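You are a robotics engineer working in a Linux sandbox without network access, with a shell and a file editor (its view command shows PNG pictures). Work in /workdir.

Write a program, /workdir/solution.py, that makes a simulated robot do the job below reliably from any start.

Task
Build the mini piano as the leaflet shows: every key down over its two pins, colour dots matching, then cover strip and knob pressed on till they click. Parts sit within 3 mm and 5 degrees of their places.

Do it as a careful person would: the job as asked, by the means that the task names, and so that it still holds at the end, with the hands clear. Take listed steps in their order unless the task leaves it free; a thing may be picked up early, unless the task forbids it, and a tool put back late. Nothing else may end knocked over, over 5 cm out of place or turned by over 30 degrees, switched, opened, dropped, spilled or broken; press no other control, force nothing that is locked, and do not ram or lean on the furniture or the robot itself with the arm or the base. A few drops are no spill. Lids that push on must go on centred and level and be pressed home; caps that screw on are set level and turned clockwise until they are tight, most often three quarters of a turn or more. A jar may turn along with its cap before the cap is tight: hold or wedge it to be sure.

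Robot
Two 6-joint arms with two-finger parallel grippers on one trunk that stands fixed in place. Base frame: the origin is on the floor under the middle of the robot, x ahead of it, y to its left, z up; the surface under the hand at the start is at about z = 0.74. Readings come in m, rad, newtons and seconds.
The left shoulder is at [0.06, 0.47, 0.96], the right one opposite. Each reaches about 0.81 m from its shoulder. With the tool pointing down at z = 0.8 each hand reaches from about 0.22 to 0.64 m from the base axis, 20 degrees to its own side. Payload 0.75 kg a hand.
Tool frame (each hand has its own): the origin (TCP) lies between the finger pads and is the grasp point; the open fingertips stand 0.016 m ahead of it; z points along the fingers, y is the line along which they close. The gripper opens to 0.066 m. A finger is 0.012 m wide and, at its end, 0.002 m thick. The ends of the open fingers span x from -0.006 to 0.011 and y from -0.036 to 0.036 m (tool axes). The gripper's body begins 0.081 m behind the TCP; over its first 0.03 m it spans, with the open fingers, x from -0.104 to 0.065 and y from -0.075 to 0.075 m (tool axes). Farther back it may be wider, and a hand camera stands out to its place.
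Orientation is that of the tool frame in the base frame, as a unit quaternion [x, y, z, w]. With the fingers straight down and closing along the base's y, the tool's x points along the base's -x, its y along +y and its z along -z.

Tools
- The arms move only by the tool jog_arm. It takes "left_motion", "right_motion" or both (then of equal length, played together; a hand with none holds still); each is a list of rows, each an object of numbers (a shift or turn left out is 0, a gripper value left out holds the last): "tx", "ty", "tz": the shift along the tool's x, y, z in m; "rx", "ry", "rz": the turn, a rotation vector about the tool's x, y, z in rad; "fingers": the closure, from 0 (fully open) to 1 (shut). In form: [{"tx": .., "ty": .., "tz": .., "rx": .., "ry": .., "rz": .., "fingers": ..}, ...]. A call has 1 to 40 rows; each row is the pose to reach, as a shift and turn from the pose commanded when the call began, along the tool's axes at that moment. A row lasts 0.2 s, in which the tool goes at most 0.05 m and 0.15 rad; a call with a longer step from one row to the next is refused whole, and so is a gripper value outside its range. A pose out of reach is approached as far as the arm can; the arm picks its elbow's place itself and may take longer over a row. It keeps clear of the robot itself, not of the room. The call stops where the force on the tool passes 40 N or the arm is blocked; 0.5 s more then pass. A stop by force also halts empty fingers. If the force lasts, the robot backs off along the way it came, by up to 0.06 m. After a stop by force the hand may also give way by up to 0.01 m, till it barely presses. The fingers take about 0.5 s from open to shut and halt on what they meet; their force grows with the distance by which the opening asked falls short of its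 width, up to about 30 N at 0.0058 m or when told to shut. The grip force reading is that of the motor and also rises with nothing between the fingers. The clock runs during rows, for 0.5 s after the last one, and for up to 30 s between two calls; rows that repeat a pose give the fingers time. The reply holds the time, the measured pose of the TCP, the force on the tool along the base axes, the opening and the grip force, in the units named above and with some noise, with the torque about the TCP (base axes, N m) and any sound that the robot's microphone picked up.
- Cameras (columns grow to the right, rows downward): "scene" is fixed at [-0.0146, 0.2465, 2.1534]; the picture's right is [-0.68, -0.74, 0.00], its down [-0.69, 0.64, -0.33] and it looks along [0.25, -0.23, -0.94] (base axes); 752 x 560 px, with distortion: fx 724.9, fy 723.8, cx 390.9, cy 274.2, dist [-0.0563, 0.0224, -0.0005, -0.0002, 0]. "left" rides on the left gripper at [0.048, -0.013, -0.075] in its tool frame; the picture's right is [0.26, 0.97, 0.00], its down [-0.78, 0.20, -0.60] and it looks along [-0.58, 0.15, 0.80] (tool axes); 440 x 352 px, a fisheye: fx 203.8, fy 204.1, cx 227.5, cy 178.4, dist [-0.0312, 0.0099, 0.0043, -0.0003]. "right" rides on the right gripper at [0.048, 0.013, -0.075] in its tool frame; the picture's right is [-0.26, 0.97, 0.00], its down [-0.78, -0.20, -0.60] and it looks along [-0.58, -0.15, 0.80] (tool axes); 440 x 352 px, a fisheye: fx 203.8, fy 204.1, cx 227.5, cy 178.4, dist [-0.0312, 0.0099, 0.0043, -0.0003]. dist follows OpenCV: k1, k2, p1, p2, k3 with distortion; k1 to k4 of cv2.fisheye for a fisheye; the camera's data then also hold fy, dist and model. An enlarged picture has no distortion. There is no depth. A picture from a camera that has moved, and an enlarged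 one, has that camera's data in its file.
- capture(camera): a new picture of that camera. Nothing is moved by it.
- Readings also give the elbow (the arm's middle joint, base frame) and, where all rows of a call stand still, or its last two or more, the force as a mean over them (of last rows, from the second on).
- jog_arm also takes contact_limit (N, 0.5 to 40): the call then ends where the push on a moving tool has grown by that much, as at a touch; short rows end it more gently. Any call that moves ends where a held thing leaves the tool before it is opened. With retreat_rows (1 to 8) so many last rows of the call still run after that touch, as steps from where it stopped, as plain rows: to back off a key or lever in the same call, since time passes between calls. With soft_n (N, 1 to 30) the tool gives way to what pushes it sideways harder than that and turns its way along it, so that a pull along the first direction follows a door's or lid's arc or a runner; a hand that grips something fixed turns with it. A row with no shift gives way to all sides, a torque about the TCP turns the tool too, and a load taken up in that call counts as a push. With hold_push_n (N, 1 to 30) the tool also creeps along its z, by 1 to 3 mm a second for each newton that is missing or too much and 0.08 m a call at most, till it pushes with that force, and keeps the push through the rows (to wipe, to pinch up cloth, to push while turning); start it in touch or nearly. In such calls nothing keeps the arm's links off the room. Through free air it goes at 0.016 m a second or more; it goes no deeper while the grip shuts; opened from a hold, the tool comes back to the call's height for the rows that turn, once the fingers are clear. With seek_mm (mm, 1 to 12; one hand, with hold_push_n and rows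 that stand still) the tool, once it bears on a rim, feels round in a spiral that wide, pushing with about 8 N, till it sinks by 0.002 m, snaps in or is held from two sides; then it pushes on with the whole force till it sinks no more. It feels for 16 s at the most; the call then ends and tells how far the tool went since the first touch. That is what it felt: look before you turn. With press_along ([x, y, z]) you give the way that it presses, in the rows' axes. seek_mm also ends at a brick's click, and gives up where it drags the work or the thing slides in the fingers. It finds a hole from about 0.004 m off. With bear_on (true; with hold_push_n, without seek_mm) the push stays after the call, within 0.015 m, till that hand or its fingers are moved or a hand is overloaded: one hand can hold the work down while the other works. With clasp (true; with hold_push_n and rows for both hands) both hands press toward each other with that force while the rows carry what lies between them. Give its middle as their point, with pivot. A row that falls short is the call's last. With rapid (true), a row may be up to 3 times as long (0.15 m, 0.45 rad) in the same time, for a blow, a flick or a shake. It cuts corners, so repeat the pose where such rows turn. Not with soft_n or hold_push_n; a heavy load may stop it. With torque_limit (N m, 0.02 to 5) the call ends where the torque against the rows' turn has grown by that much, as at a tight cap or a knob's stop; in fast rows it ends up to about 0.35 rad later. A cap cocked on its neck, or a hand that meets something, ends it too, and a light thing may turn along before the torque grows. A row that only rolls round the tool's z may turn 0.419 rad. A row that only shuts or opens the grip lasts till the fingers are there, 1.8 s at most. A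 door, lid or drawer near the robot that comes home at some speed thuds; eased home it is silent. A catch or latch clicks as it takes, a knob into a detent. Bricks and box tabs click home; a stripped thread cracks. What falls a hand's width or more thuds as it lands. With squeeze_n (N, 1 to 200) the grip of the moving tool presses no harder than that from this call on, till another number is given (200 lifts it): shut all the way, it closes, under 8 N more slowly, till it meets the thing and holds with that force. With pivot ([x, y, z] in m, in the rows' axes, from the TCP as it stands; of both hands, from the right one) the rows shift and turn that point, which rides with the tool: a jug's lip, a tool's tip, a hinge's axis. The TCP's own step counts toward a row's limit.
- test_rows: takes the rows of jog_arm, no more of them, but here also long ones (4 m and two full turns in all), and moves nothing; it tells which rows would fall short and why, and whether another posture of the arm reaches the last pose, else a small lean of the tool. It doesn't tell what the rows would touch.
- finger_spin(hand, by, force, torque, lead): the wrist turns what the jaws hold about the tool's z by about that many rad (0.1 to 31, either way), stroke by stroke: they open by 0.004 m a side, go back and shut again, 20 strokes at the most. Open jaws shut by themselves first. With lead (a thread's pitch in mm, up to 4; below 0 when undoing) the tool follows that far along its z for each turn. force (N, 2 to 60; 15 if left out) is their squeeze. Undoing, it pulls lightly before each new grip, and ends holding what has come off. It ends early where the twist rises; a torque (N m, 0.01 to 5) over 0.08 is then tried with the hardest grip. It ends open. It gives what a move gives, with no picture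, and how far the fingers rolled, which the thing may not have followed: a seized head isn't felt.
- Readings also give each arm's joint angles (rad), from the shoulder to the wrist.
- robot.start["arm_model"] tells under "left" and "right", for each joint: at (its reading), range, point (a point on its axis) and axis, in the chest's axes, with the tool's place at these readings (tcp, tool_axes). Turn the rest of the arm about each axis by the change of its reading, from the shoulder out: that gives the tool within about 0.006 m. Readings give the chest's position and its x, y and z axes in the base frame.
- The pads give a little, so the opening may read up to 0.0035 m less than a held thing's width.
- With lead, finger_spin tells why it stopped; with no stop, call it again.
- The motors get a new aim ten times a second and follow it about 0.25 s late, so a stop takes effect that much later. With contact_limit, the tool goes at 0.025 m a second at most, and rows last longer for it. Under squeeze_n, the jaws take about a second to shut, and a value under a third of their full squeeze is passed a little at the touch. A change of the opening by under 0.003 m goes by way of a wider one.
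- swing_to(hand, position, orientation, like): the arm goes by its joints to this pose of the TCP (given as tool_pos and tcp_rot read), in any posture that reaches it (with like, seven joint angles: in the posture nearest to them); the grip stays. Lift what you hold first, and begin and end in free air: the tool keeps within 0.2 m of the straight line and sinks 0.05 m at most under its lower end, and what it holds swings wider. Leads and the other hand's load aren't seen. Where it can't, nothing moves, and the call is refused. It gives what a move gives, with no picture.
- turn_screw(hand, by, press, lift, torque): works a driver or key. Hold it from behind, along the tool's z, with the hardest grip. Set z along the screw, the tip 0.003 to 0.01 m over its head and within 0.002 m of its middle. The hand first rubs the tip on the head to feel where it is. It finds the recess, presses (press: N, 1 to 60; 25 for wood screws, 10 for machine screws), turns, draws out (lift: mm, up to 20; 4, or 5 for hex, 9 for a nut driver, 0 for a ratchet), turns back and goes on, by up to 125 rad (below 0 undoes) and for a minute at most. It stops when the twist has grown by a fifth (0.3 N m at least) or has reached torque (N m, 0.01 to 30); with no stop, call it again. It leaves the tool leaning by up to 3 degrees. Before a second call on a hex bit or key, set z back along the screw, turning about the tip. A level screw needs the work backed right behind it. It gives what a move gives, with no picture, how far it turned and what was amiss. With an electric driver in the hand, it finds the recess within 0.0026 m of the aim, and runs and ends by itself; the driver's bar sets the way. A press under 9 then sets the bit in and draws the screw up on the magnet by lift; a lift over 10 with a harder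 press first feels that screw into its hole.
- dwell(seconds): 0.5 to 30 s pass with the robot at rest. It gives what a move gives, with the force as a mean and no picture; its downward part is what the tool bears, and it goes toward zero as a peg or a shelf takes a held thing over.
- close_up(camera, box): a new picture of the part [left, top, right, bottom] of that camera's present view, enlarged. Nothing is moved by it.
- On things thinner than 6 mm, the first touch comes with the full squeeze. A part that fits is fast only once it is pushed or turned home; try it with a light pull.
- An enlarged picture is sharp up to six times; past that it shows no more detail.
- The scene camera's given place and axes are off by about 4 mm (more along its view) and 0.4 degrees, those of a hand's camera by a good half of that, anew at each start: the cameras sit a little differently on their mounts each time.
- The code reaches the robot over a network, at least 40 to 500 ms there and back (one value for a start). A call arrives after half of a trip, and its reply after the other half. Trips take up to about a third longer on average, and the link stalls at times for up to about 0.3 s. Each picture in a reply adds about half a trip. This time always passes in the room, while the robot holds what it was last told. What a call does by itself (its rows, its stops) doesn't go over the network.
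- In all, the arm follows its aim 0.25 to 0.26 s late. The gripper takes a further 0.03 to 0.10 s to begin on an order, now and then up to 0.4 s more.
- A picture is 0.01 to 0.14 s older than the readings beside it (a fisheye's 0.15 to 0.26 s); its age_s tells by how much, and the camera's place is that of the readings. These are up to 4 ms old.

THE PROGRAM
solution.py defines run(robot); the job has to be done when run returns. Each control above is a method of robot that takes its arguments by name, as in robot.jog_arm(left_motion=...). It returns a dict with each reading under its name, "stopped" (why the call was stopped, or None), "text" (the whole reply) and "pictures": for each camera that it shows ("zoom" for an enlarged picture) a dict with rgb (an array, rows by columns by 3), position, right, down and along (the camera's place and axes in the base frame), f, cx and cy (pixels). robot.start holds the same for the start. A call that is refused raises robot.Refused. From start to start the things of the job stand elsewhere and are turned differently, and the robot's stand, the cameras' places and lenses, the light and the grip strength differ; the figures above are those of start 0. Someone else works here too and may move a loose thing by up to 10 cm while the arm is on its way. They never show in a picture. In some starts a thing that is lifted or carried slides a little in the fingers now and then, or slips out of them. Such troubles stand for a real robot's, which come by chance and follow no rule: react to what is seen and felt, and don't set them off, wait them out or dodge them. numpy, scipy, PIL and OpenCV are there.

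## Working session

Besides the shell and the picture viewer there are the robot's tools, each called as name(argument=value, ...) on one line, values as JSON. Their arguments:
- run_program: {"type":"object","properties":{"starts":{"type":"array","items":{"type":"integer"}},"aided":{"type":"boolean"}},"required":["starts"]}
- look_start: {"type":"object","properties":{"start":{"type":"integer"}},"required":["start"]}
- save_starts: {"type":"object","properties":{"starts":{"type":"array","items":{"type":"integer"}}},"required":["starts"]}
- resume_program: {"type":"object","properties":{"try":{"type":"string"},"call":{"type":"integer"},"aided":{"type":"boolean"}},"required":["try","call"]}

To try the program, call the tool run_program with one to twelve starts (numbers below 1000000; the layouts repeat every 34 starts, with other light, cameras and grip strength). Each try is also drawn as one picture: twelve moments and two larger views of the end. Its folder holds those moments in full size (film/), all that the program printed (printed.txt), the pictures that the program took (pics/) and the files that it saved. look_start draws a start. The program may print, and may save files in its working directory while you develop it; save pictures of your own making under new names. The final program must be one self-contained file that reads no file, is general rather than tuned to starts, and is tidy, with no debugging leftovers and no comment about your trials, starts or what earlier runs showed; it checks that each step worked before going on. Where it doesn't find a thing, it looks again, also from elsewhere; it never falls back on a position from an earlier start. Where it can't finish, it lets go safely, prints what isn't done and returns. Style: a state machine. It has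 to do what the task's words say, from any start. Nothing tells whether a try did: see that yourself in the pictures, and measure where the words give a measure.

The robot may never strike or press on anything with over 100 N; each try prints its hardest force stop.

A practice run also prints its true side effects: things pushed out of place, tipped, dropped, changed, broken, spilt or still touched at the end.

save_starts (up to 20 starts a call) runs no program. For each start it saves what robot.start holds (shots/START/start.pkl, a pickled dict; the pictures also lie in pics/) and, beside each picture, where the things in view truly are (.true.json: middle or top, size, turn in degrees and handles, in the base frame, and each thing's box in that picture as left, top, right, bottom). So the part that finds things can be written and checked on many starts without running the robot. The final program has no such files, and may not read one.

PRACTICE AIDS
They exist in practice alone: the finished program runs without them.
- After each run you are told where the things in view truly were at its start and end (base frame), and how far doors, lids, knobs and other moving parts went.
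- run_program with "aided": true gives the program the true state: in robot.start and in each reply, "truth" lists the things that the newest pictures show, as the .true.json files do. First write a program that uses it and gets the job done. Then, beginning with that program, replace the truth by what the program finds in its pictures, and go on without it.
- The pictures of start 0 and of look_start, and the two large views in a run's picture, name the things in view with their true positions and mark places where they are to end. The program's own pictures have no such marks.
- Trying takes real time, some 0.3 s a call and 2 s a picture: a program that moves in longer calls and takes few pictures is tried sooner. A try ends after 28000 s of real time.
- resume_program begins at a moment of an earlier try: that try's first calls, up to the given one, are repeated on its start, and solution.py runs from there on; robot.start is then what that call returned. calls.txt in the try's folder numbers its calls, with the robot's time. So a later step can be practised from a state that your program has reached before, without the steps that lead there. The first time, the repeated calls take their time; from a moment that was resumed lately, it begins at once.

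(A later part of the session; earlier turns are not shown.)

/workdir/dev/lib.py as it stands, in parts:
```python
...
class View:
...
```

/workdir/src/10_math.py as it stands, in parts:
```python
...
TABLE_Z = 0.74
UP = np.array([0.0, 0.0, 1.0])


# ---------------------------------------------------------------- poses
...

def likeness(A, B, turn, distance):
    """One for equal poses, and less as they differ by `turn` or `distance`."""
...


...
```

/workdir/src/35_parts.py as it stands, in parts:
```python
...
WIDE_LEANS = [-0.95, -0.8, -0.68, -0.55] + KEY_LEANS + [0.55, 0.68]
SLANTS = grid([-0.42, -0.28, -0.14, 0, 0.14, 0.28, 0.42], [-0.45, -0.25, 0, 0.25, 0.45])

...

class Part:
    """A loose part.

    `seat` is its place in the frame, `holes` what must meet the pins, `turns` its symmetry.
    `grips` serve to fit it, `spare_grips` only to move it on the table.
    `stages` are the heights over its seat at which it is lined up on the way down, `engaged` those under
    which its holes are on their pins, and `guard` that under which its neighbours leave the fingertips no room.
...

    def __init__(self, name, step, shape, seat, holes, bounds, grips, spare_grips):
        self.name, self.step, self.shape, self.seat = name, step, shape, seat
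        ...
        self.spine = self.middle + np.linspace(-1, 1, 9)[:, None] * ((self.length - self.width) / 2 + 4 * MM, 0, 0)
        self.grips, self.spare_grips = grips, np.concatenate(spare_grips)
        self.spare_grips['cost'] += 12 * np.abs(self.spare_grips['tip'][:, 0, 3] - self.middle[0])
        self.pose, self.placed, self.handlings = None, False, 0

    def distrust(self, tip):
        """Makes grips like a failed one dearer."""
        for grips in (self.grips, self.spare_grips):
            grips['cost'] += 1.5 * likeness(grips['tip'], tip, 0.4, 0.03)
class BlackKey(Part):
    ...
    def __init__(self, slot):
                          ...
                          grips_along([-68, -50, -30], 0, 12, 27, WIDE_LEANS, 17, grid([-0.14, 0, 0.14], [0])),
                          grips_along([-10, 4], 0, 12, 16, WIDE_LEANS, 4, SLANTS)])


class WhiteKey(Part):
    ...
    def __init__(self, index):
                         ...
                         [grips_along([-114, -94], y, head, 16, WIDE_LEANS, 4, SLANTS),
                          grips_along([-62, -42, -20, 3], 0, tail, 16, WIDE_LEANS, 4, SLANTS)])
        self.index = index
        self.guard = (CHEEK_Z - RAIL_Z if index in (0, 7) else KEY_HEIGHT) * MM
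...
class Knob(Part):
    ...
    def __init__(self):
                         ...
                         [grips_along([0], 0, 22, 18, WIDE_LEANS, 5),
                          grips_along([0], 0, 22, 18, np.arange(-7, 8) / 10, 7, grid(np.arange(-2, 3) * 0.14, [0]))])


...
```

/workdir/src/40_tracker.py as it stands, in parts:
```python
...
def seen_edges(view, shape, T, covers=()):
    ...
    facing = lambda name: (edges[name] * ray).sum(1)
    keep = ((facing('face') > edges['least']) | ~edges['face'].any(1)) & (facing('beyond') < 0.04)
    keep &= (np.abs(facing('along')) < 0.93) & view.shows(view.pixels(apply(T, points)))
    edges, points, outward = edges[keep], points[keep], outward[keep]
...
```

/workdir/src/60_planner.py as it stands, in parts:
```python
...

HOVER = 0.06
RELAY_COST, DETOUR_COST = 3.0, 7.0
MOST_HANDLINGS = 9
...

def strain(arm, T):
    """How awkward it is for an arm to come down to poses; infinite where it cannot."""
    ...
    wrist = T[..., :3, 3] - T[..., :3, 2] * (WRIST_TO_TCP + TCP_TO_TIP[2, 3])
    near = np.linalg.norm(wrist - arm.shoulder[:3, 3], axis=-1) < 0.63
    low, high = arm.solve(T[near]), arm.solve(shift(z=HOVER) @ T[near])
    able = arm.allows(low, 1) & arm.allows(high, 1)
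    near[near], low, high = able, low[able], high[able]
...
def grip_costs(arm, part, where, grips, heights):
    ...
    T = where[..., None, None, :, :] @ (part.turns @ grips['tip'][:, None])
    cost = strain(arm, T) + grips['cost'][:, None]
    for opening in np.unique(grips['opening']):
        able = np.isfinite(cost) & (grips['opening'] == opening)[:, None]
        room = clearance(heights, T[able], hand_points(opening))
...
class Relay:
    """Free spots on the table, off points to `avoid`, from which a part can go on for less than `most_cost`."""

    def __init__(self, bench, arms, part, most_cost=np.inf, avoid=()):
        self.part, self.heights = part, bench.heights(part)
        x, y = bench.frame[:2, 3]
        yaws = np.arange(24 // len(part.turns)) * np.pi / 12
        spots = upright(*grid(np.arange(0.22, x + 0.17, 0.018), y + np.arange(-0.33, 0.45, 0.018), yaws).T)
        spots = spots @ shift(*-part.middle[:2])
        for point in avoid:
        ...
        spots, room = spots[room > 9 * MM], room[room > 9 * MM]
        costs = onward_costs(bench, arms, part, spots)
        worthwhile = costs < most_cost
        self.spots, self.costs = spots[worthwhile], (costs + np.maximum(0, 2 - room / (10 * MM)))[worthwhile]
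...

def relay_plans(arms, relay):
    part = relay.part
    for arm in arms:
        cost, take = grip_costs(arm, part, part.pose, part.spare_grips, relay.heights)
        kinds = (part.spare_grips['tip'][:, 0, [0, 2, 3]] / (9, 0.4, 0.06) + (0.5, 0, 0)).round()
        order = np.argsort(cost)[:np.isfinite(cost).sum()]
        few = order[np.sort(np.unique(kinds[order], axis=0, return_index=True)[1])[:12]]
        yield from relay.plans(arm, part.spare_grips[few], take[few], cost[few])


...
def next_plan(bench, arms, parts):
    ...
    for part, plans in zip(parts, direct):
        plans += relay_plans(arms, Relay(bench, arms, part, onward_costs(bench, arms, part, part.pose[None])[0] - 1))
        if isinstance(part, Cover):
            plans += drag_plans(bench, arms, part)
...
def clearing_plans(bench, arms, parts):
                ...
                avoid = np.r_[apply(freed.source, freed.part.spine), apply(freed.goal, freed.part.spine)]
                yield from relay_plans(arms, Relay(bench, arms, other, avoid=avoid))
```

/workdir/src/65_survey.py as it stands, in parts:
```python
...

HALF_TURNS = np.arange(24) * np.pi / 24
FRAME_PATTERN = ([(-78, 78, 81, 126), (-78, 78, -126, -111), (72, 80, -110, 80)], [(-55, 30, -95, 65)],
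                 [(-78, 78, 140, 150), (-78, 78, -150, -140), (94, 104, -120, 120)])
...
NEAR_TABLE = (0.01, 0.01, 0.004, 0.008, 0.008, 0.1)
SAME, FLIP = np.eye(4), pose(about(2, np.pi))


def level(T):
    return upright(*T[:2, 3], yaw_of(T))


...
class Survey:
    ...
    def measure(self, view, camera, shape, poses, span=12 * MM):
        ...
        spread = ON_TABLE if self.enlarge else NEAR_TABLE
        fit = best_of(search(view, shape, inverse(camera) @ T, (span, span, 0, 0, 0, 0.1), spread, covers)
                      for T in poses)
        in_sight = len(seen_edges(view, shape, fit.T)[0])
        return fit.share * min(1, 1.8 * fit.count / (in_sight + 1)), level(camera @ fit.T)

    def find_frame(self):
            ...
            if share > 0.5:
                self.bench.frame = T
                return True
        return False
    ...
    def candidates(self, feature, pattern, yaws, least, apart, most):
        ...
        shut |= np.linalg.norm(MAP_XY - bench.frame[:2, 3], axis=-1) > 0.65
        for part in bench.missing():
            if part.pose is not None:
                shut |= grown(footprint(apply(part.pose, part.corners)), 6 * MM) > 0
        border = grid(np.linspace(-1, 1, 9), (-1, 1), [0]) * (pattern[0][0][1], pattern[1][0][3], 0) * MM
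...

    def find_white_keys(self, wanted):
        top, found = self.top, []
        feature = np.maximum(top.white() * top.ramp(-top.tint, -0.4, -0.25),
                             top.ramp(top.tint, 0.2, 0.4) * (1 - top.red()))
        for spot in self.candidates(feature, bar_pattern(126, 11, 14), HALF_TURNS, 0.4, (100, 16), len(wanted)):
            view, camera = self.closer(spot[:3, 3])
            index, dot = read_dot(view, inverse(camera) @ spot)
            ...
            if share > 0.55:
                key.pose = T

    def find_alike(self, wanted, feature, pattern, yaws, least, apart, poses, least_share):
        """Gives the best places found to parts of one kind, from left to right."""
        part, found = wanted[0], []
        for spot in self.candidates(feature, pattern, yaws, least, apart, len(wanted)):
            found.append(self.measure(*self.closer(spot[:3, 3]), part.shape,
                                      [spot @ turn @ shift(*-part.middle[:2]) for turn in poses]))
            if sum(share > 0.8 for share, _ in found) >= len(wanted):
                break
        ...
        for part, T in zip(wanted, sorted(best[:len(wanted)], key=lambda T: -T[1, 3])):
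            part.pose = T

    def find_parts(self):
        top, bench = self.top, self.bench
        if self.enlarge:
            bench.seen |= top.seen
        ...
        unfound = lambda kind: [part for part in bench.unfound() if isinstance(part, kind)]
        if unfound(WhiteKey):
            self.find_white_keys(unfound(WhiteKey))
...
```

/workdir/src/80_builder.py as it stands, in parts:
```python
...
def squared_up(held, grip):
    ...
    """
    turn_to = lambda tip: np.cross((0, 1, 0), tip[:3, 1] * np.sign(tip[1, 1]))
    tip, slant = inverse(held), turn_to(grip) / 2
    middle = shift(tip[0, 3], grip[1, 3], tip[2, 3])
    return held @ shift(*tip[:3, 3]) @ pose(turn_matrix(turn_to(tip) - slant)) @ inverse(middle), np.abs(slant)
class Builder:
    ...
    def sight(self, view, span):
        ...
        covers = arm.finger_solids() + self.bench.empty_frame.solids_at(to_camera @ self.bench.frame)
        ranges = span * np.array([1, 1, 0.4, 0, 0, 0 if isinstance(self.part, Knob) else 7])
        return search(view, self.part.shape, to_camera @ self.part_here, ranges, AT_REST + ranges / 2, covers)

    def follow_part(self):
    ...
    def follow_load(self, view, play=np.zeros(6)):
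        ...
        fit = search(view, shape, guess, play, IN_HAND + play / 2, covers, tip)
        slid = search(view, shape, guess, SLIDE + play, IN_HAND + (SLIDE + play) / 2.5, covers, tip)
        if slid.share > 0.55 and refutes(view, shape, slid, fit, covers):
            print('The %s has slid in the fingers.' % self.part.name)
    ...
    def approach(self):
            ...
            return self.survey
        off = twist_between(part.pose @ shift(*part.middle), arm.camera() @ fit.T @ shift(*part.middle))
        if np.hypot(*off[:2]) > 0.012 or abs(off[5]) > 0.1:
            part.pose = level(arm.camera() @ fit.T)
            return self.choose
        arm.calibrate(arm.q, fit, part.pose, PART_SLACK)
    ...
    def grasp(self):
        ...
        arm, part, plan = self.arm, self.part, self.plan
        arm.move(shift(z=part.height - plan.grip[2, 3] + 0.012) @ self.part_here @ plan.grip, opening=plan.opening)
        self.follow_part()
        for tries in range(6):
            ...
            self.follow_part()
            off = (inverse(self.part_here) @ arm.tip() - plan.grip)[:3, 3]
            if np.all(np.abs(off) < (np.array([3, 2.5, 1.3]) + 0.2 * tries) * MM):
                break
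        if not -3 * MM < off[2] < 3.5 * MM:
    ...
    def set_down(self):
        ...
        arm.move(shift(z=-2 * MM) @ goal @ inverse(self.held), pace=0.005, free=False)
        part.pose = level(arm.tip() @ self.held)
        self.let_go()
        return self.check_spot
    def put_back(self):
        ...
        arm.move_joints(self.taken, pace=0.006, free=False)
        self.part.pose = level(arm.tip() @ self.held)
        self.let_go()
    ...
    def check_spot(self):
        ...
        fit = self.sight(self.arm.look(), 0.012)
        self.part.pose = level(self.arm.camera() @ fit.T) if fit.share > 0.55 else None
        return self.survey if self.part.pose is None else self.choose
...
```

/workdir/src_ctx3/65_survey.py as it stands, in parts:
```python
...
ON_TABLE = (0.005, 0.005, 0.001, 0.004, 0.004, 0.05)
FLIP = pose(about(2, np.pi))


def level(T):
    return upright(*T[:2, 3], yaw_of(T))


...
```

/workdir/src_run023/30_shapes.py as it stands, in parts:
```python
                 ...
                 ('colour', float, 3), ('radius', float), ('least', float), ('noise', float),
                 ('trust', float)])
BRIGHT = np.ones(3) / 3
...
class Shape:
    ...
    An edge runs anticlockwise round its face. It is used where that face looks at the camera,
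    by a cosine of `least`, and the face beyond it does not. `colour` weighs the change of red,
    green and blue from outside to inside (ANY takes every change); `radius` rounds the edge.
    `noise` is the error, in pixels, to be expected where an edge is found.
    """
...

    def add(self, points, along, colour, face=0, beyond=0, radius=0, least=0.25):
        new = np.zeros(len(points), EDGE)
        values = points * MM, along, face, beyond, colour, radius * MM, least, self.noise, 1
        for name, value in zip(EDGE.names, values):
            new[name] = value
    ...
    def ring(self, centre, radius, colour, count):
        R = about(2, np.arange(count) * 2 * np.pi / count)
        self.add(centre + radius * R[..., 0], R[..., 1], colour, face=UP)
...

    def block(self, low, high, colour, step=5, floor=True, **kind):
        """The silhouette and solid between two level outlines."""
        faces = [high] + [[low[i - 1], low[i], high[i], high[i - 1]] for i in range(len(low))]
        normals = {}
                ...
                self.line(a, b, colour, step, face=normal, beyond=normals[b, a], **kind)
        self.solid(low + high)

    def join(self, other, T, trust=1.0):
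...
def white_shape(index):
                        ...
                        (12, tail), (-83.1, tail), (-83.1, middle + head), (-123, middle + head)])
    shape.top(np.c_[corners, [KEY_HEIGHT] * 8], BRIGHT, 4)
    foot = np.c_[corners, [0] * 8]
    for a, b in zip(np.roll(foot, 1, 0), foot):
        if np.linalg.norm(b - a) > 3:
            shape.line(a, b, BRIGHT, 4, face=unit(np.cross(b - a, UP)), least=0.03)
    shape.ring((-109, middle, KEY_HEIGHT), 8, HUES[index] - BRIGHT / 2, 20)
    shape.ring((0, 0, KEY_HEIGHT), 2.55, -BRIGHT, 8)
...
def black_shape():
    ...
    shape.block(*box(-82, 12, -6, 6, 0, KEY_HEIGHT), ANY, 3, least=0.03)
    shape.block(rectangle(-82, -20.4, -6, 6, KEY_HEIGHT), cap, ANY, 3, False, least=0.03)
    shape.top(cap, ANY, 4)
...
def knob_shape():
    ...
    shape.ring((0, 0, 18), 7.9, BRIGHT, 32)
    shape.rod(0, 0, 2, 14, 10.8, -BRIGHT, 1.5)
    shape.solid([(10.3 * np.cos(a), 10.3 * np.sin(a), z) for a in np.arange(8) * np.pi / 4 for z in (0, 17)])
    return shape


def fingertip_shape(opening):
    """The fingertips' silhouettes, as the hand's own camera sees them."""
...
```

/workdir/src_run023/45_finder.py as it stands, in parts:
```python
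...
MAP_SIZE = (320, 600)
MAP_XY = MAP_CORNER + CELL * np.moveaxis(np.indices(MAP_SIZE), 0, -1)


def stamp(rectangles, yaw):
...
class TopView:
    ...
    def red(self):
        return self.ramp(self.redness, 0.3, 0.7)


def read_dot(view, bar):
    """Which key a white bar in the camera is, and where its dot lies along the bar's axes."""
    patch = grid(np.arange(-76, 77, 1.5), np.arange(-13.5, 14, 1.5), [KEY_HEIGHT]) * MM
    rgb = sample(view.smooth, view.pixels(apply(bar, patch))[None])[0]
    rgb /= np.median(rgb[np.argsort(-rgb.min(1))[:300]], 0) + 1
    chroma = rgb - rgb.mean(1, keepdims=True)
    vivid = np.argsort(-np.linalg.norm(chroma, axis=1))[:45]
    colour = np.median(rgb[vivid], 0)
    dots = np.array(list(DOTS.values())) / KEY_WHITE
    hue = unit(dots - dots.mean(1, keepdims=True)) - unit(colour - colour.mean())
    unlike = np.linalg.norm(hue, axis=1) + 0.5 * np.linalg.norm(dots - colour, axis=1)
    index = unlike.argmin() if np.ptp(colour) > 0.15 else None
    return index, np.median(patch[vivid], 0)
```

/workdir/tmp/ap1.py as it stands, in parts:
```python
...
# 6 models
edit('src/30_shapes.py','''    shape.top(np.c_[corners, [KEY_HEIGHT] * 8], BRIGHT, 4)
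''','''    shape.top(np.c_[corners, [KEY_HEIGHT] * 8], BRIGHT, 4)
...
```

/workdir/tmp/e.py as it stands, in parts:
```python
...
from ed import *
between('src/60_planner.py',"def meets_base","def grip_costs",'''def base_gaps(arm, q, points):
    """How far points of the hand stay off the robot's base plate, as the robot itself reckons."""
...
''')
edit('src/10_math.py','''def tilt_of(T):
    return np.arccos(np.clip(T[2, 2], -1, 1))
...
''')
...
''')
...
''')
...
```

```bash
cd /workdir && cp -r src src_ctx8
cat tmp/sighteval.py tmp/sightset.py | head -60; cat tails/aid.py | head -12; ls runs/022_start12; cat runs/022_start*/printed.txt | head -40
```

```text
import sys,time,inspect; sys.path.insert(0,'/workdir/dev')
import lib
from dbg import *
S=load('/workdir/tmp/sights.pkl');P={p.name:p for p in make_parts()}
src=inspect.getsource(likely_poses)
def variant(n,clip,apart=3.5,top=300):
    g=dict(vars(lib));exec(src.replace('len(likely) < 3','len(likely) < %d'%n).replace('-0.3, 0.3','-%g, %g'%(clip,clip)).replace('> 3.5','> %g'%apart).replace('[:300]','[:%d]'%top),g);return g['likely_poses']
V={'3/.3':variant(3,.3),'6/.3':variant(6,.3,top=1000),'3/.12':variant(3,.12),'6/.12':variant(6,.12,top=1000),'3/.06':variant(3,.06)}
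bad={k:[] for k in V};tt={k:0 for k in V};n=0
rng=np.random.default_rng(0)
for d,i,name,side,pic,T0,sh in S[int(sys.argv[1])::2]:
    pic=dict(pic);pic['rgb']=cv2.imdecode(pic['rgb'],1);v=View(pic);p=P[name]
    mount=pose(np.array([[-.256*(1 if side=='right' else -1),.9667,0],[-.7757,-.2055*(1 if side=='right' else -1),-.5967],[-.5768,-.1527*(1 if side=='right' else -1),.8025]]).T,(.0456,.0127*(1 if side=='right' else -1),-.0912))
    cov=finger_shape(.066).solids_at(inverse(mount))
    r=.016*np.array([1,1,.4,0,0,0 if name=='knob' else 7]);piv=p.shape.edges['point'].mean(0)
    run=lambda f,T,r=r:best_of(Fit(v,p.shape,T,AT_REST+r/2,cov,piv,(4,2.5,2),s) for s in f(v,p.shape,T,r,cov,piv))
    true=best_of([run(V['6/.12'],T0),run(V['6/.3'],T0),run(V['3/.12'],T0,r/2)])
    if true.share<.55: print('none',d,i,name,'%.2f'%true.share);continue
    for k in range(2):
        T=true.T@shift(*piv)@pose(about(2,rng.uniform(-.06,.06)*(name!='knob')),rng.uniform(-1,1,3)*(.011,.011,.003))@shift(*-piv);n+=1
        for key,f in V.items():
            t=time.time();g=run(f,T);tt[key]+=time.time()-t
            if np.linalg.norm(apply(g.T-true.T,piv))>.003: bad[key].append('%s/%d:%.2f'%(d[-2:],i,g.share))
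print(n)
for k in V: print(k,'%.2fs'%(tt[k]/n),len(bad[k]),' '.join(bad[k]))
import sys,re,glob; sys.path.insert(0,'/workdir/dev')
from dbg import *
S=[]
for d in sorted(glob.glob('/workdir/runs/02[013]*')):
    L=open(d+'/trace.txt').read().split('\n');st,log=load(d+'/log.pkl');F=load(d+'/fits.pkl');first={}
    for f in F: first.setdefault(f[0],f)
    for j,l in enumerate(L):
        m=re.search(r'## ([\w ]+): (\w+) arm',l)
        if m:
            k=next((x for x in L[j+2:j+4] if ' sight ' in x),None)
            if not k: continue
            i=int(k[1:k.index(']')]);f=first.get(i)
            if f is None: continue
            if m[1]=='black key' or f[4]<.7 or len(S)%4==0: S.append((d[-11:],i,m[1],m[2],list(log[i][2]['pictures'].values())[0],f[3]@inverse(nudge(np.eye(4),np.array(k.split('[')[2].split(']')[0].split(),float)/1e3)),f[4]))
            if 0: print(d[-11:],m[1],' '.join(k.split())[:70])
pickle.dump(S,open('/workdir/tmp/sights.pkl','wb'));print(len(S))
def truth_pose(t):
    yaw=np.radians(t['yaw']+90);n=t['name']
    T=upright(t['centre'][0],t['centre'][1],yaw)
    if n=='piano frame': return T@shift(.0565,-.015)
    if n.startswith('black'): return T@shift(.035)
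    if 'dot' in n: return T@shift(.0555,-head_offset(list(DOTS).index(n.split('-')[0]))*MM)
    if n.startswith('cover'): return T@pose(about(2,np.pi/2))
    return T
FITS=[]
_init=Fit.__init__
def _logged(s,view,shape,T,covers=(),*a,**k):
    _init(s,view,shape,T,covers,*a,**k)
calls.txt
film
film.png
fits.pkl
log.pkl
moves.pkl
pics
printed.txt
solution.py
trace.txt
drop black key [0.54, -0.25] tilt 0.00
drop black key [0.35, -0.4] tilt 0.01
drop knob [0.58, -0.12] tilt 0.00
drop black key [0.72, 0.35] tilt 0.40
drop black key [0.47, 0.2] tilt 0.00
Not fitted: black key, red key, orange key, yellow key, green key, teal key, blue key, purple key, pink key, c
t 219 cpu 48 calls 121 mem 320
drop black key [0.32, -0.3] tilt 0.01
drop black key [0.29, -0.44] tilt 0.01
drop knob [0.59, -0.15] tilt 0.00
drop black key [0.66, 0.22] tilt 0.25
drop black key [0.54, 0.21] tilt 0.01
drop black key [0.59, -0.04] tilt 0.36
Not fitted: red key, orange key, yellow key, green key, teal key, blue key, purple key, pink key, cover strip.
t 284 cpu 44 calls 148 mem 320
drop black key [0.4, -0.55] tilt 0.00
drop black key [0.42, -0.3] tilt 0.00
drop knob [0.65, -0.24] tilt 0.01
drop black key [0.63, 0.29] tilt 0.01
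drop black key [0.41, 0.26] tilt 0.00
drop black key [0.62, -0.14] tilt 0.26
Not fitted: red key, orange key, yellow key, green key, teal key, blue key, purple key, pink key, cover strip.
t 310 cpu 48 calls 144 mem 325
drop black key [0.62, -0.57] tilt 0.01
drop knob [0.33, -0.56] tilt 0.01
drop black key [0.58, 0.19] tilt 0.00
drop black key [0.41, 0.1] tilt 0.00
drop black key [0.61, -0.03] tilt 0.10
drop black key [0.59, -0.11] tilt 0.20
Not fitted: red key, orange key, yellow key, green key, teal key, blue key, purple key, pink key, cover strip.
t 254 cpu 38 calls 135 mem 323
```

```bash
cd /workdir && cat > tmp/e9a.py <<'E'
import sys; sys.path.insert(0,'/workdir/dev')
from ed import *
edit('src/10_math.py',
"UP = np.array([0.0, 0.0, 1.0])\n","UP = np.array([0.0, 0.0, 1.0])\nSAME = np.eye(4)\n",
'''def likeness(''','''def level(T, rest=SAME):
    """The pose near T in which a thing lies on the table as it does at `rest`."""
    ground = T @ inverse(rest)
    return upright(*ground[:2, 3], yaw_of(ground)) @ rest


def swapped(values, axis, direction):
    """Values for three shifts and three turns, with those of an axis given to the one along `direction`."""
    order, other = np.arange(3), np.abs(direction).argmax()
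    order[[axis, other]] = other, axis
    return np.asarray(values, float)[np.r_[order, order + 3]]


def likeness(''')
edit('src/30_shapes.py',
"('trust', float)])","('matte', bool), ('trust', float)])",
'''    by a cosine of `least`, and the face beyond it does not. `colour` weighs the change of red,
    green and blue from outside to inside (ANY takes every change); `radius` rounds the edge.
''','''    by a cosine of `least`, and the face beyond it does not or, on a `matte` thing, is less lit.
    `colour` weighs the change of red, green and blue from outside to inside (ANY takes every change);
    `radius` rounds the edge.
''',
"radius=0, least=0.25):","radius=0, least=0.25, matte=False):",
"least, self.noise, 1\n","least, self.noise, matte, 1\n",
"R = about(2, np.arange(count) * 2 * np.pi / count)","R = about(2, (np.arange(count) + 0.5) * 2 * np.pi / count)",
'''    def block(self, low, high, colour, step=5, floor=True, **kind):
        """The silhouette and solid between two level outlines."""
''','''    def prism(self, low, high, colour, step, floor=True, **kind):
        """The edges between two level outlines."""
''',
'''        self.solid(low + high)
''','''
    def block(self, low, high, *edges, **kind):
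        self.prism(low, high, *edges, **kind)
        self.solid(low + high)
''',
'''    shape.top(np.c_[corners, [KEY_HEIGHT] * 8], BRIGHT, 4)
    foot = np.c_[corners, [0] * 8]
    for a, b in zip(np.roll(foot, 1, 0), foot):
        if np.linalg.norm(b - a) > 3:
            shape.line(a, b, BRIGHT, 4, face=unit(np.cross(b - a, UP)), least=0.03)
''','''    corners = corners[np.linalg.norm(corners[:, None] - corners, axis=-1).__lt__(1).sum(1) == 1]
    shape.prism(*([(x, y, z) for x, y in corners] for z in (0, KEY_HEIGHT)), BRIGHT, 4, least=0.03, matte=True)
'''.replace("np.linalg.norm(corners[:, None] - corners, axis=-1).__lt__(1).sum(1) == 1","np.sum(np.linalg.norm(corners[:, None] - corners, axis=-1) < 1, 1) == 1"),
'''    shape.block(rectangle(-82, -20.4''','''    shape.edges = shape.edges[(shape.edges['beyond'] @ UP < 0.9) | (shape.edges['point'][:, 0] > -20.4 * MM)]
    shape.block(rectangle(-82, -20.4''',
'''    shape.rod(0, 0, 2, 14, 10.8, -BRIGHT, 1.5)
''','''    shape.rod(0, 0, 2, 14, 10.8, -BRIGHT, 1.5)
    outward, onward, _ = np.moveaxis(about(2, (np.arange(32) + 0.5) * np.pi / 16), -1, 0)
    shape.add(10.8 * outward, -onward, -BRIGHT, face=-UP)
    for z, end in ((0, -1), (17, 1)):
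        shape.add(10.8 * outward + z * UP, -end * onward, -BRIGHT, face=outward, beyond=end * UP, least=0.8)
''')
edit('src/40_tracker.py',
'''    keep = ((facing('face') > edges['least']) | ~edges['face'].any(1)) & (facing('beyond') < 0.04)
''','''    lit = edges['matte'] & ((edges['face'] - edges['beyond']) @ (view.T[2, :3] @ T[:3, :3]) > 0.5)
    keep = ((facing('face') > edges['least']) | ~edges['face'].any(1)) & ((facing('beyond') < 0.04) | lit)
''')
edit('src/35_parts.py',
"SLANTS = grid(","TURNING_LEANS = [-0.28, 0.12, 0.55, 0.68, 0.8]\nSLANTS = grid(",
'''class Part:
    """A loose part.

    `seat` is its place in the frame, `holes` what must meet the pins, `turns` its symmetry.
    `grips` serve to fit it, `spare_grips` only to move it on the table.
''','''def turned_grips(grips, T):
    grips['tip'] = T @ grips['tip']
    return grips


def grips_all_round(places, width, height, leans=TURNING_LEANS, quarters=range(4)):
    """Grips from the top, the sides and the sole of a bar that lies along x."""
    return [turned_grips(grips_along(places, 0, (width, height)[quarter % 2], 0, leans, -2.5),
                         place_mm(0, 0, height / 2) @ pose(about(0, quarter * np.pi / 2))) for quarter in quarters]


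class Part:
    """A loose part.

    `seat` is its place in the frame, `holes` what must meet the pins, `turns` its symmetry.
    `rests` are the ways it can lie: upright, on a side, on its top, on the other side, and on its front end.
    `grips` serve to fit it, `spare_grips` to move it on the table, `turning_grips` to right it when toppled.
''',
"bounds, grips, spare_grips):","bounds, grips, spare_grips, turning_grips=()):",
'''        self.grips, self.spare_grips = grips, np.concatenate(spare_grips)
        self.spare_grips['cost'] += 12 * np.abs(self.spare_grips['tip'][:, 0, 3] - self.middle[0])
        self.pose, self.placed, self.handlings = None, False, 0

''','''        self.rests = np.array([shift(*-self.middle[:2])] + [
            self.resting(R) for R in (*about(0, np.arange(1, 4) * np.pi / 2), about(1, -np.pi / 2)) if turning_grips])
        self.grips, self.spare_grips = grips, np.concatenate(spare_grips)
        self.turning_grips = np.concatenate([grips[:0], *turning_grips])
        for some in (self.spare_grips, self.turning_grips):
            some['cost'] += 12 * np.abs(some['tip'][:, 0, 3] - self.middle[0])
        self.pose, self.placed, self.handlings = None, False, 0

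    def resting(self, R):
        """The pose, over the table under its middle, into which the part settles when turned by R."""
        faces = ConvexHull((self.shape.edges['point'] - self.middle) @ R.T).equations
        face = faces[np.argmax(faces[:, 2] / faces[:, 3])]
        return pose(turn_matrix(np.cross(UP, face[:3])) @ R, -face[3] * UP) @ shift(*-self.middle)

    def rest_at(self, T):
        return self.rests[np.argmax(self.rests[:, 2, :3] @ T[2, :3])]

    def settled(self, T):
        return level(T, self.rest_at(T))

    def top_at(self, T):
        return apply(T, self.corners)[..., 2].max(-1)

''',
"for grips in (self.grips, self.spare_grips):","for grips in (self.grips, self.spare_grips, self.turning_grips):",
'''                          grips_along([-10, 4], 0, 12, 16, WIDE_LEANS, 4, SLANTS)])
''','''                          grips_along([-10, 4], 0, 12, 16, WIDE_LEANS, 4, SLANTS)],
                         grips_all_round([-10], 12, 16)
                         + [turned_grips(grips_along([0], 0, 54, 27, [-0.95, -0.8, 0.68], 18),
                                         place_mm(-51, 0, 0) @ pose(about(2, np.pi / 2)))])
''',
'''                          grips_along([-62, -42, -20, 3], 0, tail, 16, WIDE_LEANS, 4, SLANTS)])
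''','''                          grips_along([-62, -42, -20, 3], 0, tail, 16, WIDE_LEANS, 4, SLANTS)],
                         grips_all_round([-50, -18, -6], tail, 16))
''',
'''grid(np.arange(-2, 3) * 0.14, [0]))])
''','''grid(np.arange(-2, 3) * 0.14, [0]))],
                         grips_all_round([0], 22, 18, [-0.95, -0.8, 0, 0.68], (0, 2)))
''')
edit('src/60_planner.py',
"HOVER = 0.06\n","HOVER, DEEPEST_GRIP = 0.06, 0.035\n",
'''axis=-1) < 0.63
''','''axis=-1) < 0.63
    near &= points_down(T)
''',
'''def strain(''','''def points_down(T):
    return T[..., 2, 2] < -0.5


def strain(''',
'''    cost = strain(arm, T) + grips['cost'][:, None]
''','''    cost = strain(arm, T) + grips['cost'][:, None]
    cost[part.top_at(where)[..., None, None] - T[..., 2, 3] > DEEPEST_GRIP] = np.inf
''',
'''    """Free spots on the table, off points to `avoid`, from which a part can go on for less than `most_cost`."""

    def __init__(self, bench, arms, part, most_cost=np.inf, avoid=()):
''','''    """Free spots on the table, off points to `avoid`, from which a part can go on for less than `most_cost`.

    It goes on from upright to its seat, or from another `rest` with one of the `next_grips`.
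    """

    def __init__(self, bench, arms, part, most_cost=np.inf, avoid=(), rest=None, next_grips=None):
''',
"spots = spots @ shift(*-part.middle[:2])","spots = spots @ (part.rests[0] if rest is None else rest)",
'''        costs = onward_costs(bench, arms, part, spots)
''','''        if next_grips is None:
            costs = onward_costs(bench, arms, part, spots)
        else:
            costs = np.min([grip_costs(arm, part, spots, next_grips, self.heights)[0] for arm in arms], (0, -1))
''',
'''def relay_plans(arms, relay):
    part = relay.part
    for arm in arms:
        cost, take = grip_costs(arm, part, part.pose, part.spare_grips, relay.heights)
        kinds = (part.spare_grips['tip'][:, 0, [0, 2, 3]]''','''def relay_plans(arms, relay, grips):
    part = relay.part
    for arm in arms:
        cost, take = grip_costs(arm, part, part.pose, grips, relay.heights)
        kinds = (grips['tip'][:, 0, [0, 2, 3]]''',
'''        yield from relay.plans(arm, part.spare_grips[few], take[few], cost[few])
''','''        yield from relay.plans(arm, grips[few], take[few], cost[few])


def righting_plans(bench, arms, part):
    """Plans that turn a toppled part upright, or else stand it on end, or else move it to where that can be done."""
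    next_grips = None
    for rest in (part.rests[0], part.rests[-1], part.rest_at(part.pose)):
        grips = part.turning_grips[points_down(rest @ part.turning_grips['tip'])]
        yield from relay_plans(arms, Relay(bench, arms, part, rest=rest, next_grips=next_grips), grips)
        grips['cost'] += DETOUR_COST * (1 if next_grips is None else 2)
        next_grips = grips
''',
'''        plans += relay_plans(arms, Relay(bench, arms, part, onward_costs(bench, arms, part, part.pose[None])[0] - 1))
''','''        if part.pose[2, 2] > 0.7:
            as_it_lies = onward_costs(bench, arms, part, part.pose[None])[0]
            plans += relay_plans(arms, Relay(bench, arms, part, as_it_lies - 1), part.spare_grips)
        elif len(part.turning_grips):
            plans += righting_plans(bench, arms, part)
''',
"Relay(bench, arms, other, avoid=avoid))","Relay(bench, arms, other, avoid=avoid), other.spare_grips)")
edit('src/65_survey.py',
'''SAME, FLIP = np.eye(4), pose(about(2, np.pi))


def level(T):
    return upright(*T[:2, 3], yaw_of(T))
''','''FLIP = pose(about(2, np.pi))


def headings(rests, count):
    return [turn @ rest for rest in rests for turn in pose(about(2, np.arange(count) * 2 * np.pi / count))]
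''',
'''        fit = best_of(search(view, shape, inverse(camera) @ T, (span, span, 0, 0, 0, 0.1), spread, covers)
                      for T in poses)
''','''        fit = best_of(search(view, shape, inverse(camera) @ T, swapped((span, span, 0, 0, 0, 0.1), 2, T[2, :3]),
                             swapped(spread, 2, T[2, :3]), covers) for T in poses)
''',
"(in_sight + 1)), level(camera @ fit.T)","(in_sight + 1)), camera @ fit.T",
"self.bench.frame = T\n","self.bench.frame = level(T)\n",
'''    def find_white_keys(self, wanted):
        top, found = self.top, []
        feature = np.maximum(top.white() * top.ramp(-top.tint, -0.4, -0.25),
                             top.ramp(top.tint, 0.2, 0.4) * (1 - top.red()))
        for spot in self.candidates(feature, bar_pattern(126, 11, 14), HALF_TURNS, 0.4, (100, 16), len(wanted)):
''','''    def find_by_dots(self, wanted, looks):
        found = []
        for spot in self.candidates(*looks, len(wanted)):
''',
'''                key.pose = T
''','''                key.pose = key.settled(T)
''',
'''    def find_alike(self, wanted, feature, pattern, yaws, least, apart, poses, least_share):
''','''    def find_alike(self, wanted, looks, poses, least_share):
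''',
'''        for spot in self.candidates(feature, pattern, yaws, least, apart, len(wanted)):
            found.append(self.measure(*self.closer(spot[:3, 3]), part.shape,
                                      [spot @ turn @ shift(*-part.middle[:2]) for turn in poses]))
''','''        for spot in self.candidates(*looks, len(wanted)):
            found.append(self.measure(*self.closer(spot[:3, 3]), part.shape, spot @ poses))
''',
"            part.pose = T\n","            part.pose = part.settled(T)\n",
'''    def find_parts(self):
''','''    def find_parts(self):
        """Looks for the parts whose places are not known. Those that have been handled may lie toppled."""
''')
between('src/65_survey.py',"        if unfound(WhiteKey):","        for part in bench.missing():\n            if part.pose is not None:\n                bench.right_end",
'''        if keys := unfound(WhiteKey):
            self.find_by_dots(keys, top.white_bars())
        for key in [key for key in unfound(WhiteKey) if key.handlings]:
            self.find_alike([key], top.white_bars(), headings(key.rests[:4], 2), 0.65)
        for cover in unfound(Cover):
            self.find_alike([cover], top.red_bars(), cover.rests, 0.5)
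        for knob in unfound(Knob):
            self.find_alike([knob], top.white_spots(), knob.rests[:1], 0.7)
            if knob.handlings and knob.pose is None:
                self.find_alike([knob], top.dark_spots(), [knob.rests[2]] + headings(knob.rests[4:], 16), 0.75)
        if keys := unfound(BlackKey):
            rests = keys[0].rests[:4 if any(key.handlings for key in keys) else 1]
            self.find_alike(keys, top.dark_bars(), headings(rests, 2), 0.7)
''')
edit('src/65_survey.py',"HALF_TURNS = np.arange(24) * np.pi / 24\n","")
edit('src/45_finder.py',
"MAP_SIZE), 0, -1)\n","MAP_SIZE), 0, -1)\nHALF_TURNS = np.arange(24) * np.pi / 24\n",
'''        return self.ramp(self.redness, 0.3, 0.7)
''','''        return self.ramp(self.redness, 0.3, 0.7)

    # What parts look like, as `peaks` takes it.

    def white_bars(self):
        white, dots = self.white() * self.ramp(-self.tint, -0.4, -0.25), self.ramp(self.tint, 0.2, 0.4)
        return np.maximum(white, dots * (1 - self.red())), bar_pattern(126, 11, 14), HALF_TURNS, 0.4, (100, 16)

    def dark_bars(self):
        return self.dark(), bar_pattern(88, 12, 14), HALF_TURNS, 0.12, (75, 20)

    def red_bars(self):
        return self.red(), bar_pattern(216, 30, 14), HALF_TURNS, 0.3, (150, 40)

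    def white_spots(self):
        return self.white(), bar_pattern(9, 9, 8), [0], 0.3, (20, 20)

    def dark_spots(self):
        return self.dark(), bar_pattern(12, 12, 14), [0], 0.3, (25, 25)
''')
edit('src/80_builder.py',
'''    turn_to = lambda tip: np.cross((0, 1, 0), tip[:3, 1] * np.sign(tip[1, 1]))
''','''    axis = grip[:3, 1].round()
    turn_to = lambda tip: np.cross(axis, tip[:3, 1] * np.sign(tip[:3, 1] @ axis))
''',
"middle = shift(tip[0, 3], grip[1, 3], tip[2, 3])","middle = shift(*np.where(axis, grip[:3, 3], tip[:3, 3]))",
'''        ranges = span * np.array([1, 1, 0.4, 0, 0, 0 if isinstance(self.part, Knob) else 7])
        return search(view, self.part.shape, to_camera @ self.part_here, ranges, AT_REST + ranges / 2, covers)
''','''        up = self.part_here[2, :3]
        ranges = span * swapped((1, 1, 0.4, 0, 0, 0 if isinstance(self.part, Knob) and abs(up[2]) > 0.5 else 7), 2, up)
        spread = swapped(AT_REST, 2, up) + ranges / 2
        return search(view, self.part.shape, to_camera @ self.part_here, ranges, spread, covers)
''',
'''        slid = search(view, shape, guess, SLIDE + play, IN_HAND + (SLIDE + play) / 2.5, covers, tip)
''','''        slide = swapped(SLIDE, 1, self.gripped[1, :3]) + play
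        slid = search(view, shape, guess, slide, IN_HAND + slide / 2.5, covers, tip)
''',
'''        off = twist_between(part.pose @ shift(*part.middle), arm.camera() @ fit.T @ shift(*part.middle))
        if np.hypot(*off[:2]) > 0.012 or abs(off[5]) > 0.1:
            part.pose = level(arm.camera() @ fit.T)
''','''        seen = part.settled(arm.camera() @ fit.T)
        off = twist_between(part.pose @ shift(*part.middle), seen @ shift(*part.middle))
        if np.linalg.norm(off[:3]) > 0.012 or np.linalg.norm(off[3:]) > 0.1:
            part.pose = seen
''',
'''        arm.move(shift(z=part.height - plan.grip[2, 3] + 0.012) @ self.part_here @ plan.grip, opening=plan.opening)
''','''        T = self.part_here @ plan.grip
        arm.move(shift(z=part.top_at(self.part_here) - T[2, 3] + 0.012) @ T, opening=plan.opening)
''',
'''            off = (inverse(self.part_here) @ arm.tip() - plan.grip)[:3, 3]
            if np.all(np.abs(off) < (np.array([3, 2.5, 1.3]) + 0.2 * tries) * MM):
''','''            off = (arm.tip() - self.part_here @ plan.grip)[:3, 3]
            if np.hypot(*off[:2]) < (2.8 + 0.2 * tries) * MM and abs(off[2]) < (1.3 + 0.2 * tries) * MM:
''',
'''        part.pose = level(arm.tip() @ self.held)
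''','''        part.pose = part.settled(arm.tip() @ self.held)
''',
"self.part.pose = level(arm.tip() @ self.held)","self.part.pose = self.part.settled(arm.tip() @ self.held)",
"self.part.pose = level(self.arm.camera() @ fit.T) if","self.part.pose = self.part.settled(self.arm.camera() @ fit.T) if")
E
python3 tmp/e9a.py && python3 build.py tails/dev.py && python3 -V && cat > tmp/t9.py <<'E'
import sys; sys.path.insert(0,'/workdir/dev')
from dbg import *
np.set_printoptions(precision=3)
for p in make_parts()[4:]:
    print(p.name,len(p.shape.edges),len(p.turning_grips),[np.round(r[2]*(1,1,1,1e3),2).tolist() for r in p.rests[1:]])
E
python3 tmp/t9.py
```

```text
Python 3.13.15
black key 476 46 [[0.0, 1.0, 0.0, 6.0], [0.0, 0.0, -1.0, 27.0], [0.0, -1.0, -0.0, 6.0], [1.0, 0.0, 0.0, 82.0]]
red key 392 120 [[-0.1, 1.0, -0.0, 7.61], [0.0, 0.0, -1.0, 16.0], [0.0, -1.0, 0.0, 6.45], [1.0, 0.0, 0.0, 123.0]]
orange key 416 120 [[-0.05, 1.0, 0.0, 7.04], [0.0, 0.0, -1.0, 16.0], [-0.05, -1.0, -0.0, 7.04], [1.0, 0.0, 0.0, 123.0]]
yellow key 392 120 [[0.0, 1.0, 0.0, 6.45], [0.0, 0.0, -1.0, 16.0], [-0.1, -1.0, -0.0, 7.61], [1.0, 0.0, 0.0, 123.0]]
green key 396 120 [[-0.11, 0.99, -0.0, 7.35], [0.0, 0.0, -1.0, 16.0], [0.0, -1.0, -0.0, 6.11], [1.0, 0.0, 0.0, 123.0]]
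teal key 416 120 [[-0.07, 1.0, 0.0, 6.95], [0.0, 0.0, -1.0, 16.0], [-0.04, -1.0, -0.0, 6.53], [1.0, 0.0, 0.0, 123.0]]
blue key 416 120 [[-0.04, 1.0, 0.0, 6.53], [0.0, 0.0, -1.0, 16.0], [-0.07, -1.0, -0.0, 6.95], [1.0, 0.0, 0.0, 123.0]]
purple key 396 120 [[-0.0, 1.0, 0.0, 6.11], [0.0, 0.0, -1.0, 16.0], [-0.11, -0.99, -0.0, 7.35], [1.0, 0.0, 0.0, 123.0]]
pink key 380 120 [[0.0, 1.0, 0.0, 11.15], [0.0, 0.0, -1.0, 16.0], [0.0, -1.0, 0.0, 11.15], [1.0, 0.0, 0.0, 123.0]]
cover strip 224 0 []
knob 144 16 [[0.0, 1.0, 0.0, 10.75], [0.0, 0.0, -1.0, 18.0], [-0.0, -1.0, 0.0, 10.75], [1.0, -0.0, 0.0, 10.75]]
```

```bash
cd /workdir && cat > tmp/w9.py <<'E'
# compare old and new shapes on logged hand views
import sys,re,glob,importlib.util; sys.path.insert(0,'/workdir/dev')
from dbg import *
import lib
old=type(sys)('old');exec('\n\n'.join(open(f).read() for f in sorted(glob.glob('/workdir/src_ctx8/*.py'))),vars(old))
PO={p.name:p for p in old.make_parts()};PN={p.name:p for p in make_parts()}
rows={}
for tag in sys.argv[1:]:
    d,st,log=load_run(tag);F=load(d+'/fits.pkl');by={}
    for f in F: by.setdefault(f[0],[]).append(f)
    name=None;state=None;n=0
    for l in open(d+'/trace.txt'):
        m=re.search(r'## ([\w ]+): (\w+) arm',l)
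        if m: name,side=m[1],m[2]
        m=re.search(r'-> (\w+)',l)
        if m and ' cal ' not in l: state=m[1]
        m=re.match(r'\[(\d+)\] \d+s  (sight|load) ',l)
        if not m or int(m[1]) not in by: continue
        n+=1
        if n%2 and name!='knob': continue
        i=int(m[1]);f=by[i][0];v=picture(log[i]);ov=old.View(v.picture);k=1 if side=='right' else -1
        mount=pose(np.array([[-.256*k,.9667,0],[-.7757,-.2055*k,-.5967],[-.5768,-.1527*k,.8025]]).T,(.0456,.0127*k,-.0912))
        w=log[i-1][2].get(side+'_grip_width',.066);cov=finger_shape(w).solids_at(inverse(mount))
        sp=IN_HAND if m[2]=='load' else AT_REST
        a=old.Fit(ov,PO[name].shape,f[3],sp,cov);b=Fit(v,PN[name].shape,f[3],sp,cov)
        kind='white' if name.endswith('key') and name!='black key' else name
        rows.setdefault((kind,m[2],state),[]).append((a.share,b.share,a.count,b.count,np.abs(apply(a.T-b.T,PN[name].holes)).max()*1e3))
np.set_printoptions(precision=2)
for k in sorted(rows): r=np.array(rows[k]);print(k,len(r),r.mean(0),'min',r.min(0)[:2],'maxd %.2f'%r[:,4].max())
E
OMP_NUM_THREADS=1 python3 tmp/w9.py 023_start85 023_start76 021_start60
```

```text
('black key', 'load', 'grasp') 16 [  0.74   0.74 113.44 113.19   0.01] min [0.55 0.56] maxd 0.03
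('black key', 'load', 'line_up') 7 [  0.78   0.78 119.71 119.86   0.02] min [0.72 0.73] maxd 0.04
('black key', 'load', 'lower') 50 [  0.74   0.74 118.62 118.6    0.01] min [0.53 0.54] maxd 0.23
('black key', 'load', 'set_down') 5 [  0.76   0.76 113.2  113.2    0.01] min [0.55 0.54] maxd 0.02
('black key', 'sight', 'approach') 12 [  0.8    0.8  166.58 166.5    0.01] min [0.59 0.59] maxd 0.03
('black key', 'sight', 'check_spot') 7 [  0.76   0.77 153.   153.     0.01] min [0.68 0.68] maxd 0.02
('black key', 'sight', 'grasp') 32 [  0.79   0.79 149.41 149.38   0.01] min [0.64 0.64] maxd 0.05
('cover strip', 'load', 'grasp') 1 [  0.9    0.91 130.   130.     0.02] min [0.9  0.91] maxd 0.02
('cover strip', 'load', 'line_up') 2 [  0.96   0.96 121.5  121.5    0.01] min [0.93 0.92] maxd 0.01
('cover strip', 'load', 'lower') 9 [  0.96   0.95 124.89 124.89   0.01] min [0.94 0.93] maxd 0.02
('cover strip', 'sight', 'approach') 2 [  0.99   0.99 160.5  160.5    0.03] min [0.99 0.98] maxd 0.04
('cover strip', 'sight', 'grasp') 3 [  0.97   0.97 137.67 137.67   0.02] min [0.94 0.95] maxd 0.05
('knob', 'load', 'grasp') 3 [ 0.98  0.98 34.67 34.33  0.02] min [0.94 0.94] maxd 0.04
('knob', 'load', 'line_up') 3 [ 0.98  0.98 35.   35.    0.01] min [0.94 0.94] maxd 0.01
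('knob', 'load', 'lower') 27 [ 0.97  0.97 33.48 33.48  0.01] min [0.74 0.79] maxd 0.02
('knob', 'sight', 'approach') 3 [ 0.9   0.91 42.67 42.67  0.04] min [0.85 0.85] maxd 0.07
('knob', 'sight', 'grasp') 10 [ 0.95  0.95 40.   40.    0.03] min [0.83 0.83] maxd 0.09
('white', 'load', 'grasp') 26 [  0.8    0.79  96.96 100.69   0.03] min [0.63 0.59] maxd 0.10
('white', 'load', 'line_up') 6 [ 0.85  0.85 91.67 95.17  0.04] min [0.72 0.76] maxd 0.08
('white', 'load', 'lower') 84 [  0.84   0.84 106.   111.3    0.05] min [0.52 0.51] maxd 0.19
('white', 'load', 'set_down') 7 [  0.82   0.82 103.14 105.71   0.03] min [0.62 0.63] maxd 0.04
('white', 'sight', 'approach') 18 [  0.96   0.96 120.17 122.5    0.04] min [0.75 0.74] maxd 0.08
('white', 'sight', 'check_spot') 6 [  0.92   0.92 124.33 126.33   0.04] min [0.76 0.76] maxd 0.06
('white', 'sight', 'grasp') 41 [  0.88   0.87 113.24 118.02   0.04] min [0.7 0.7] maxd 0.27
```

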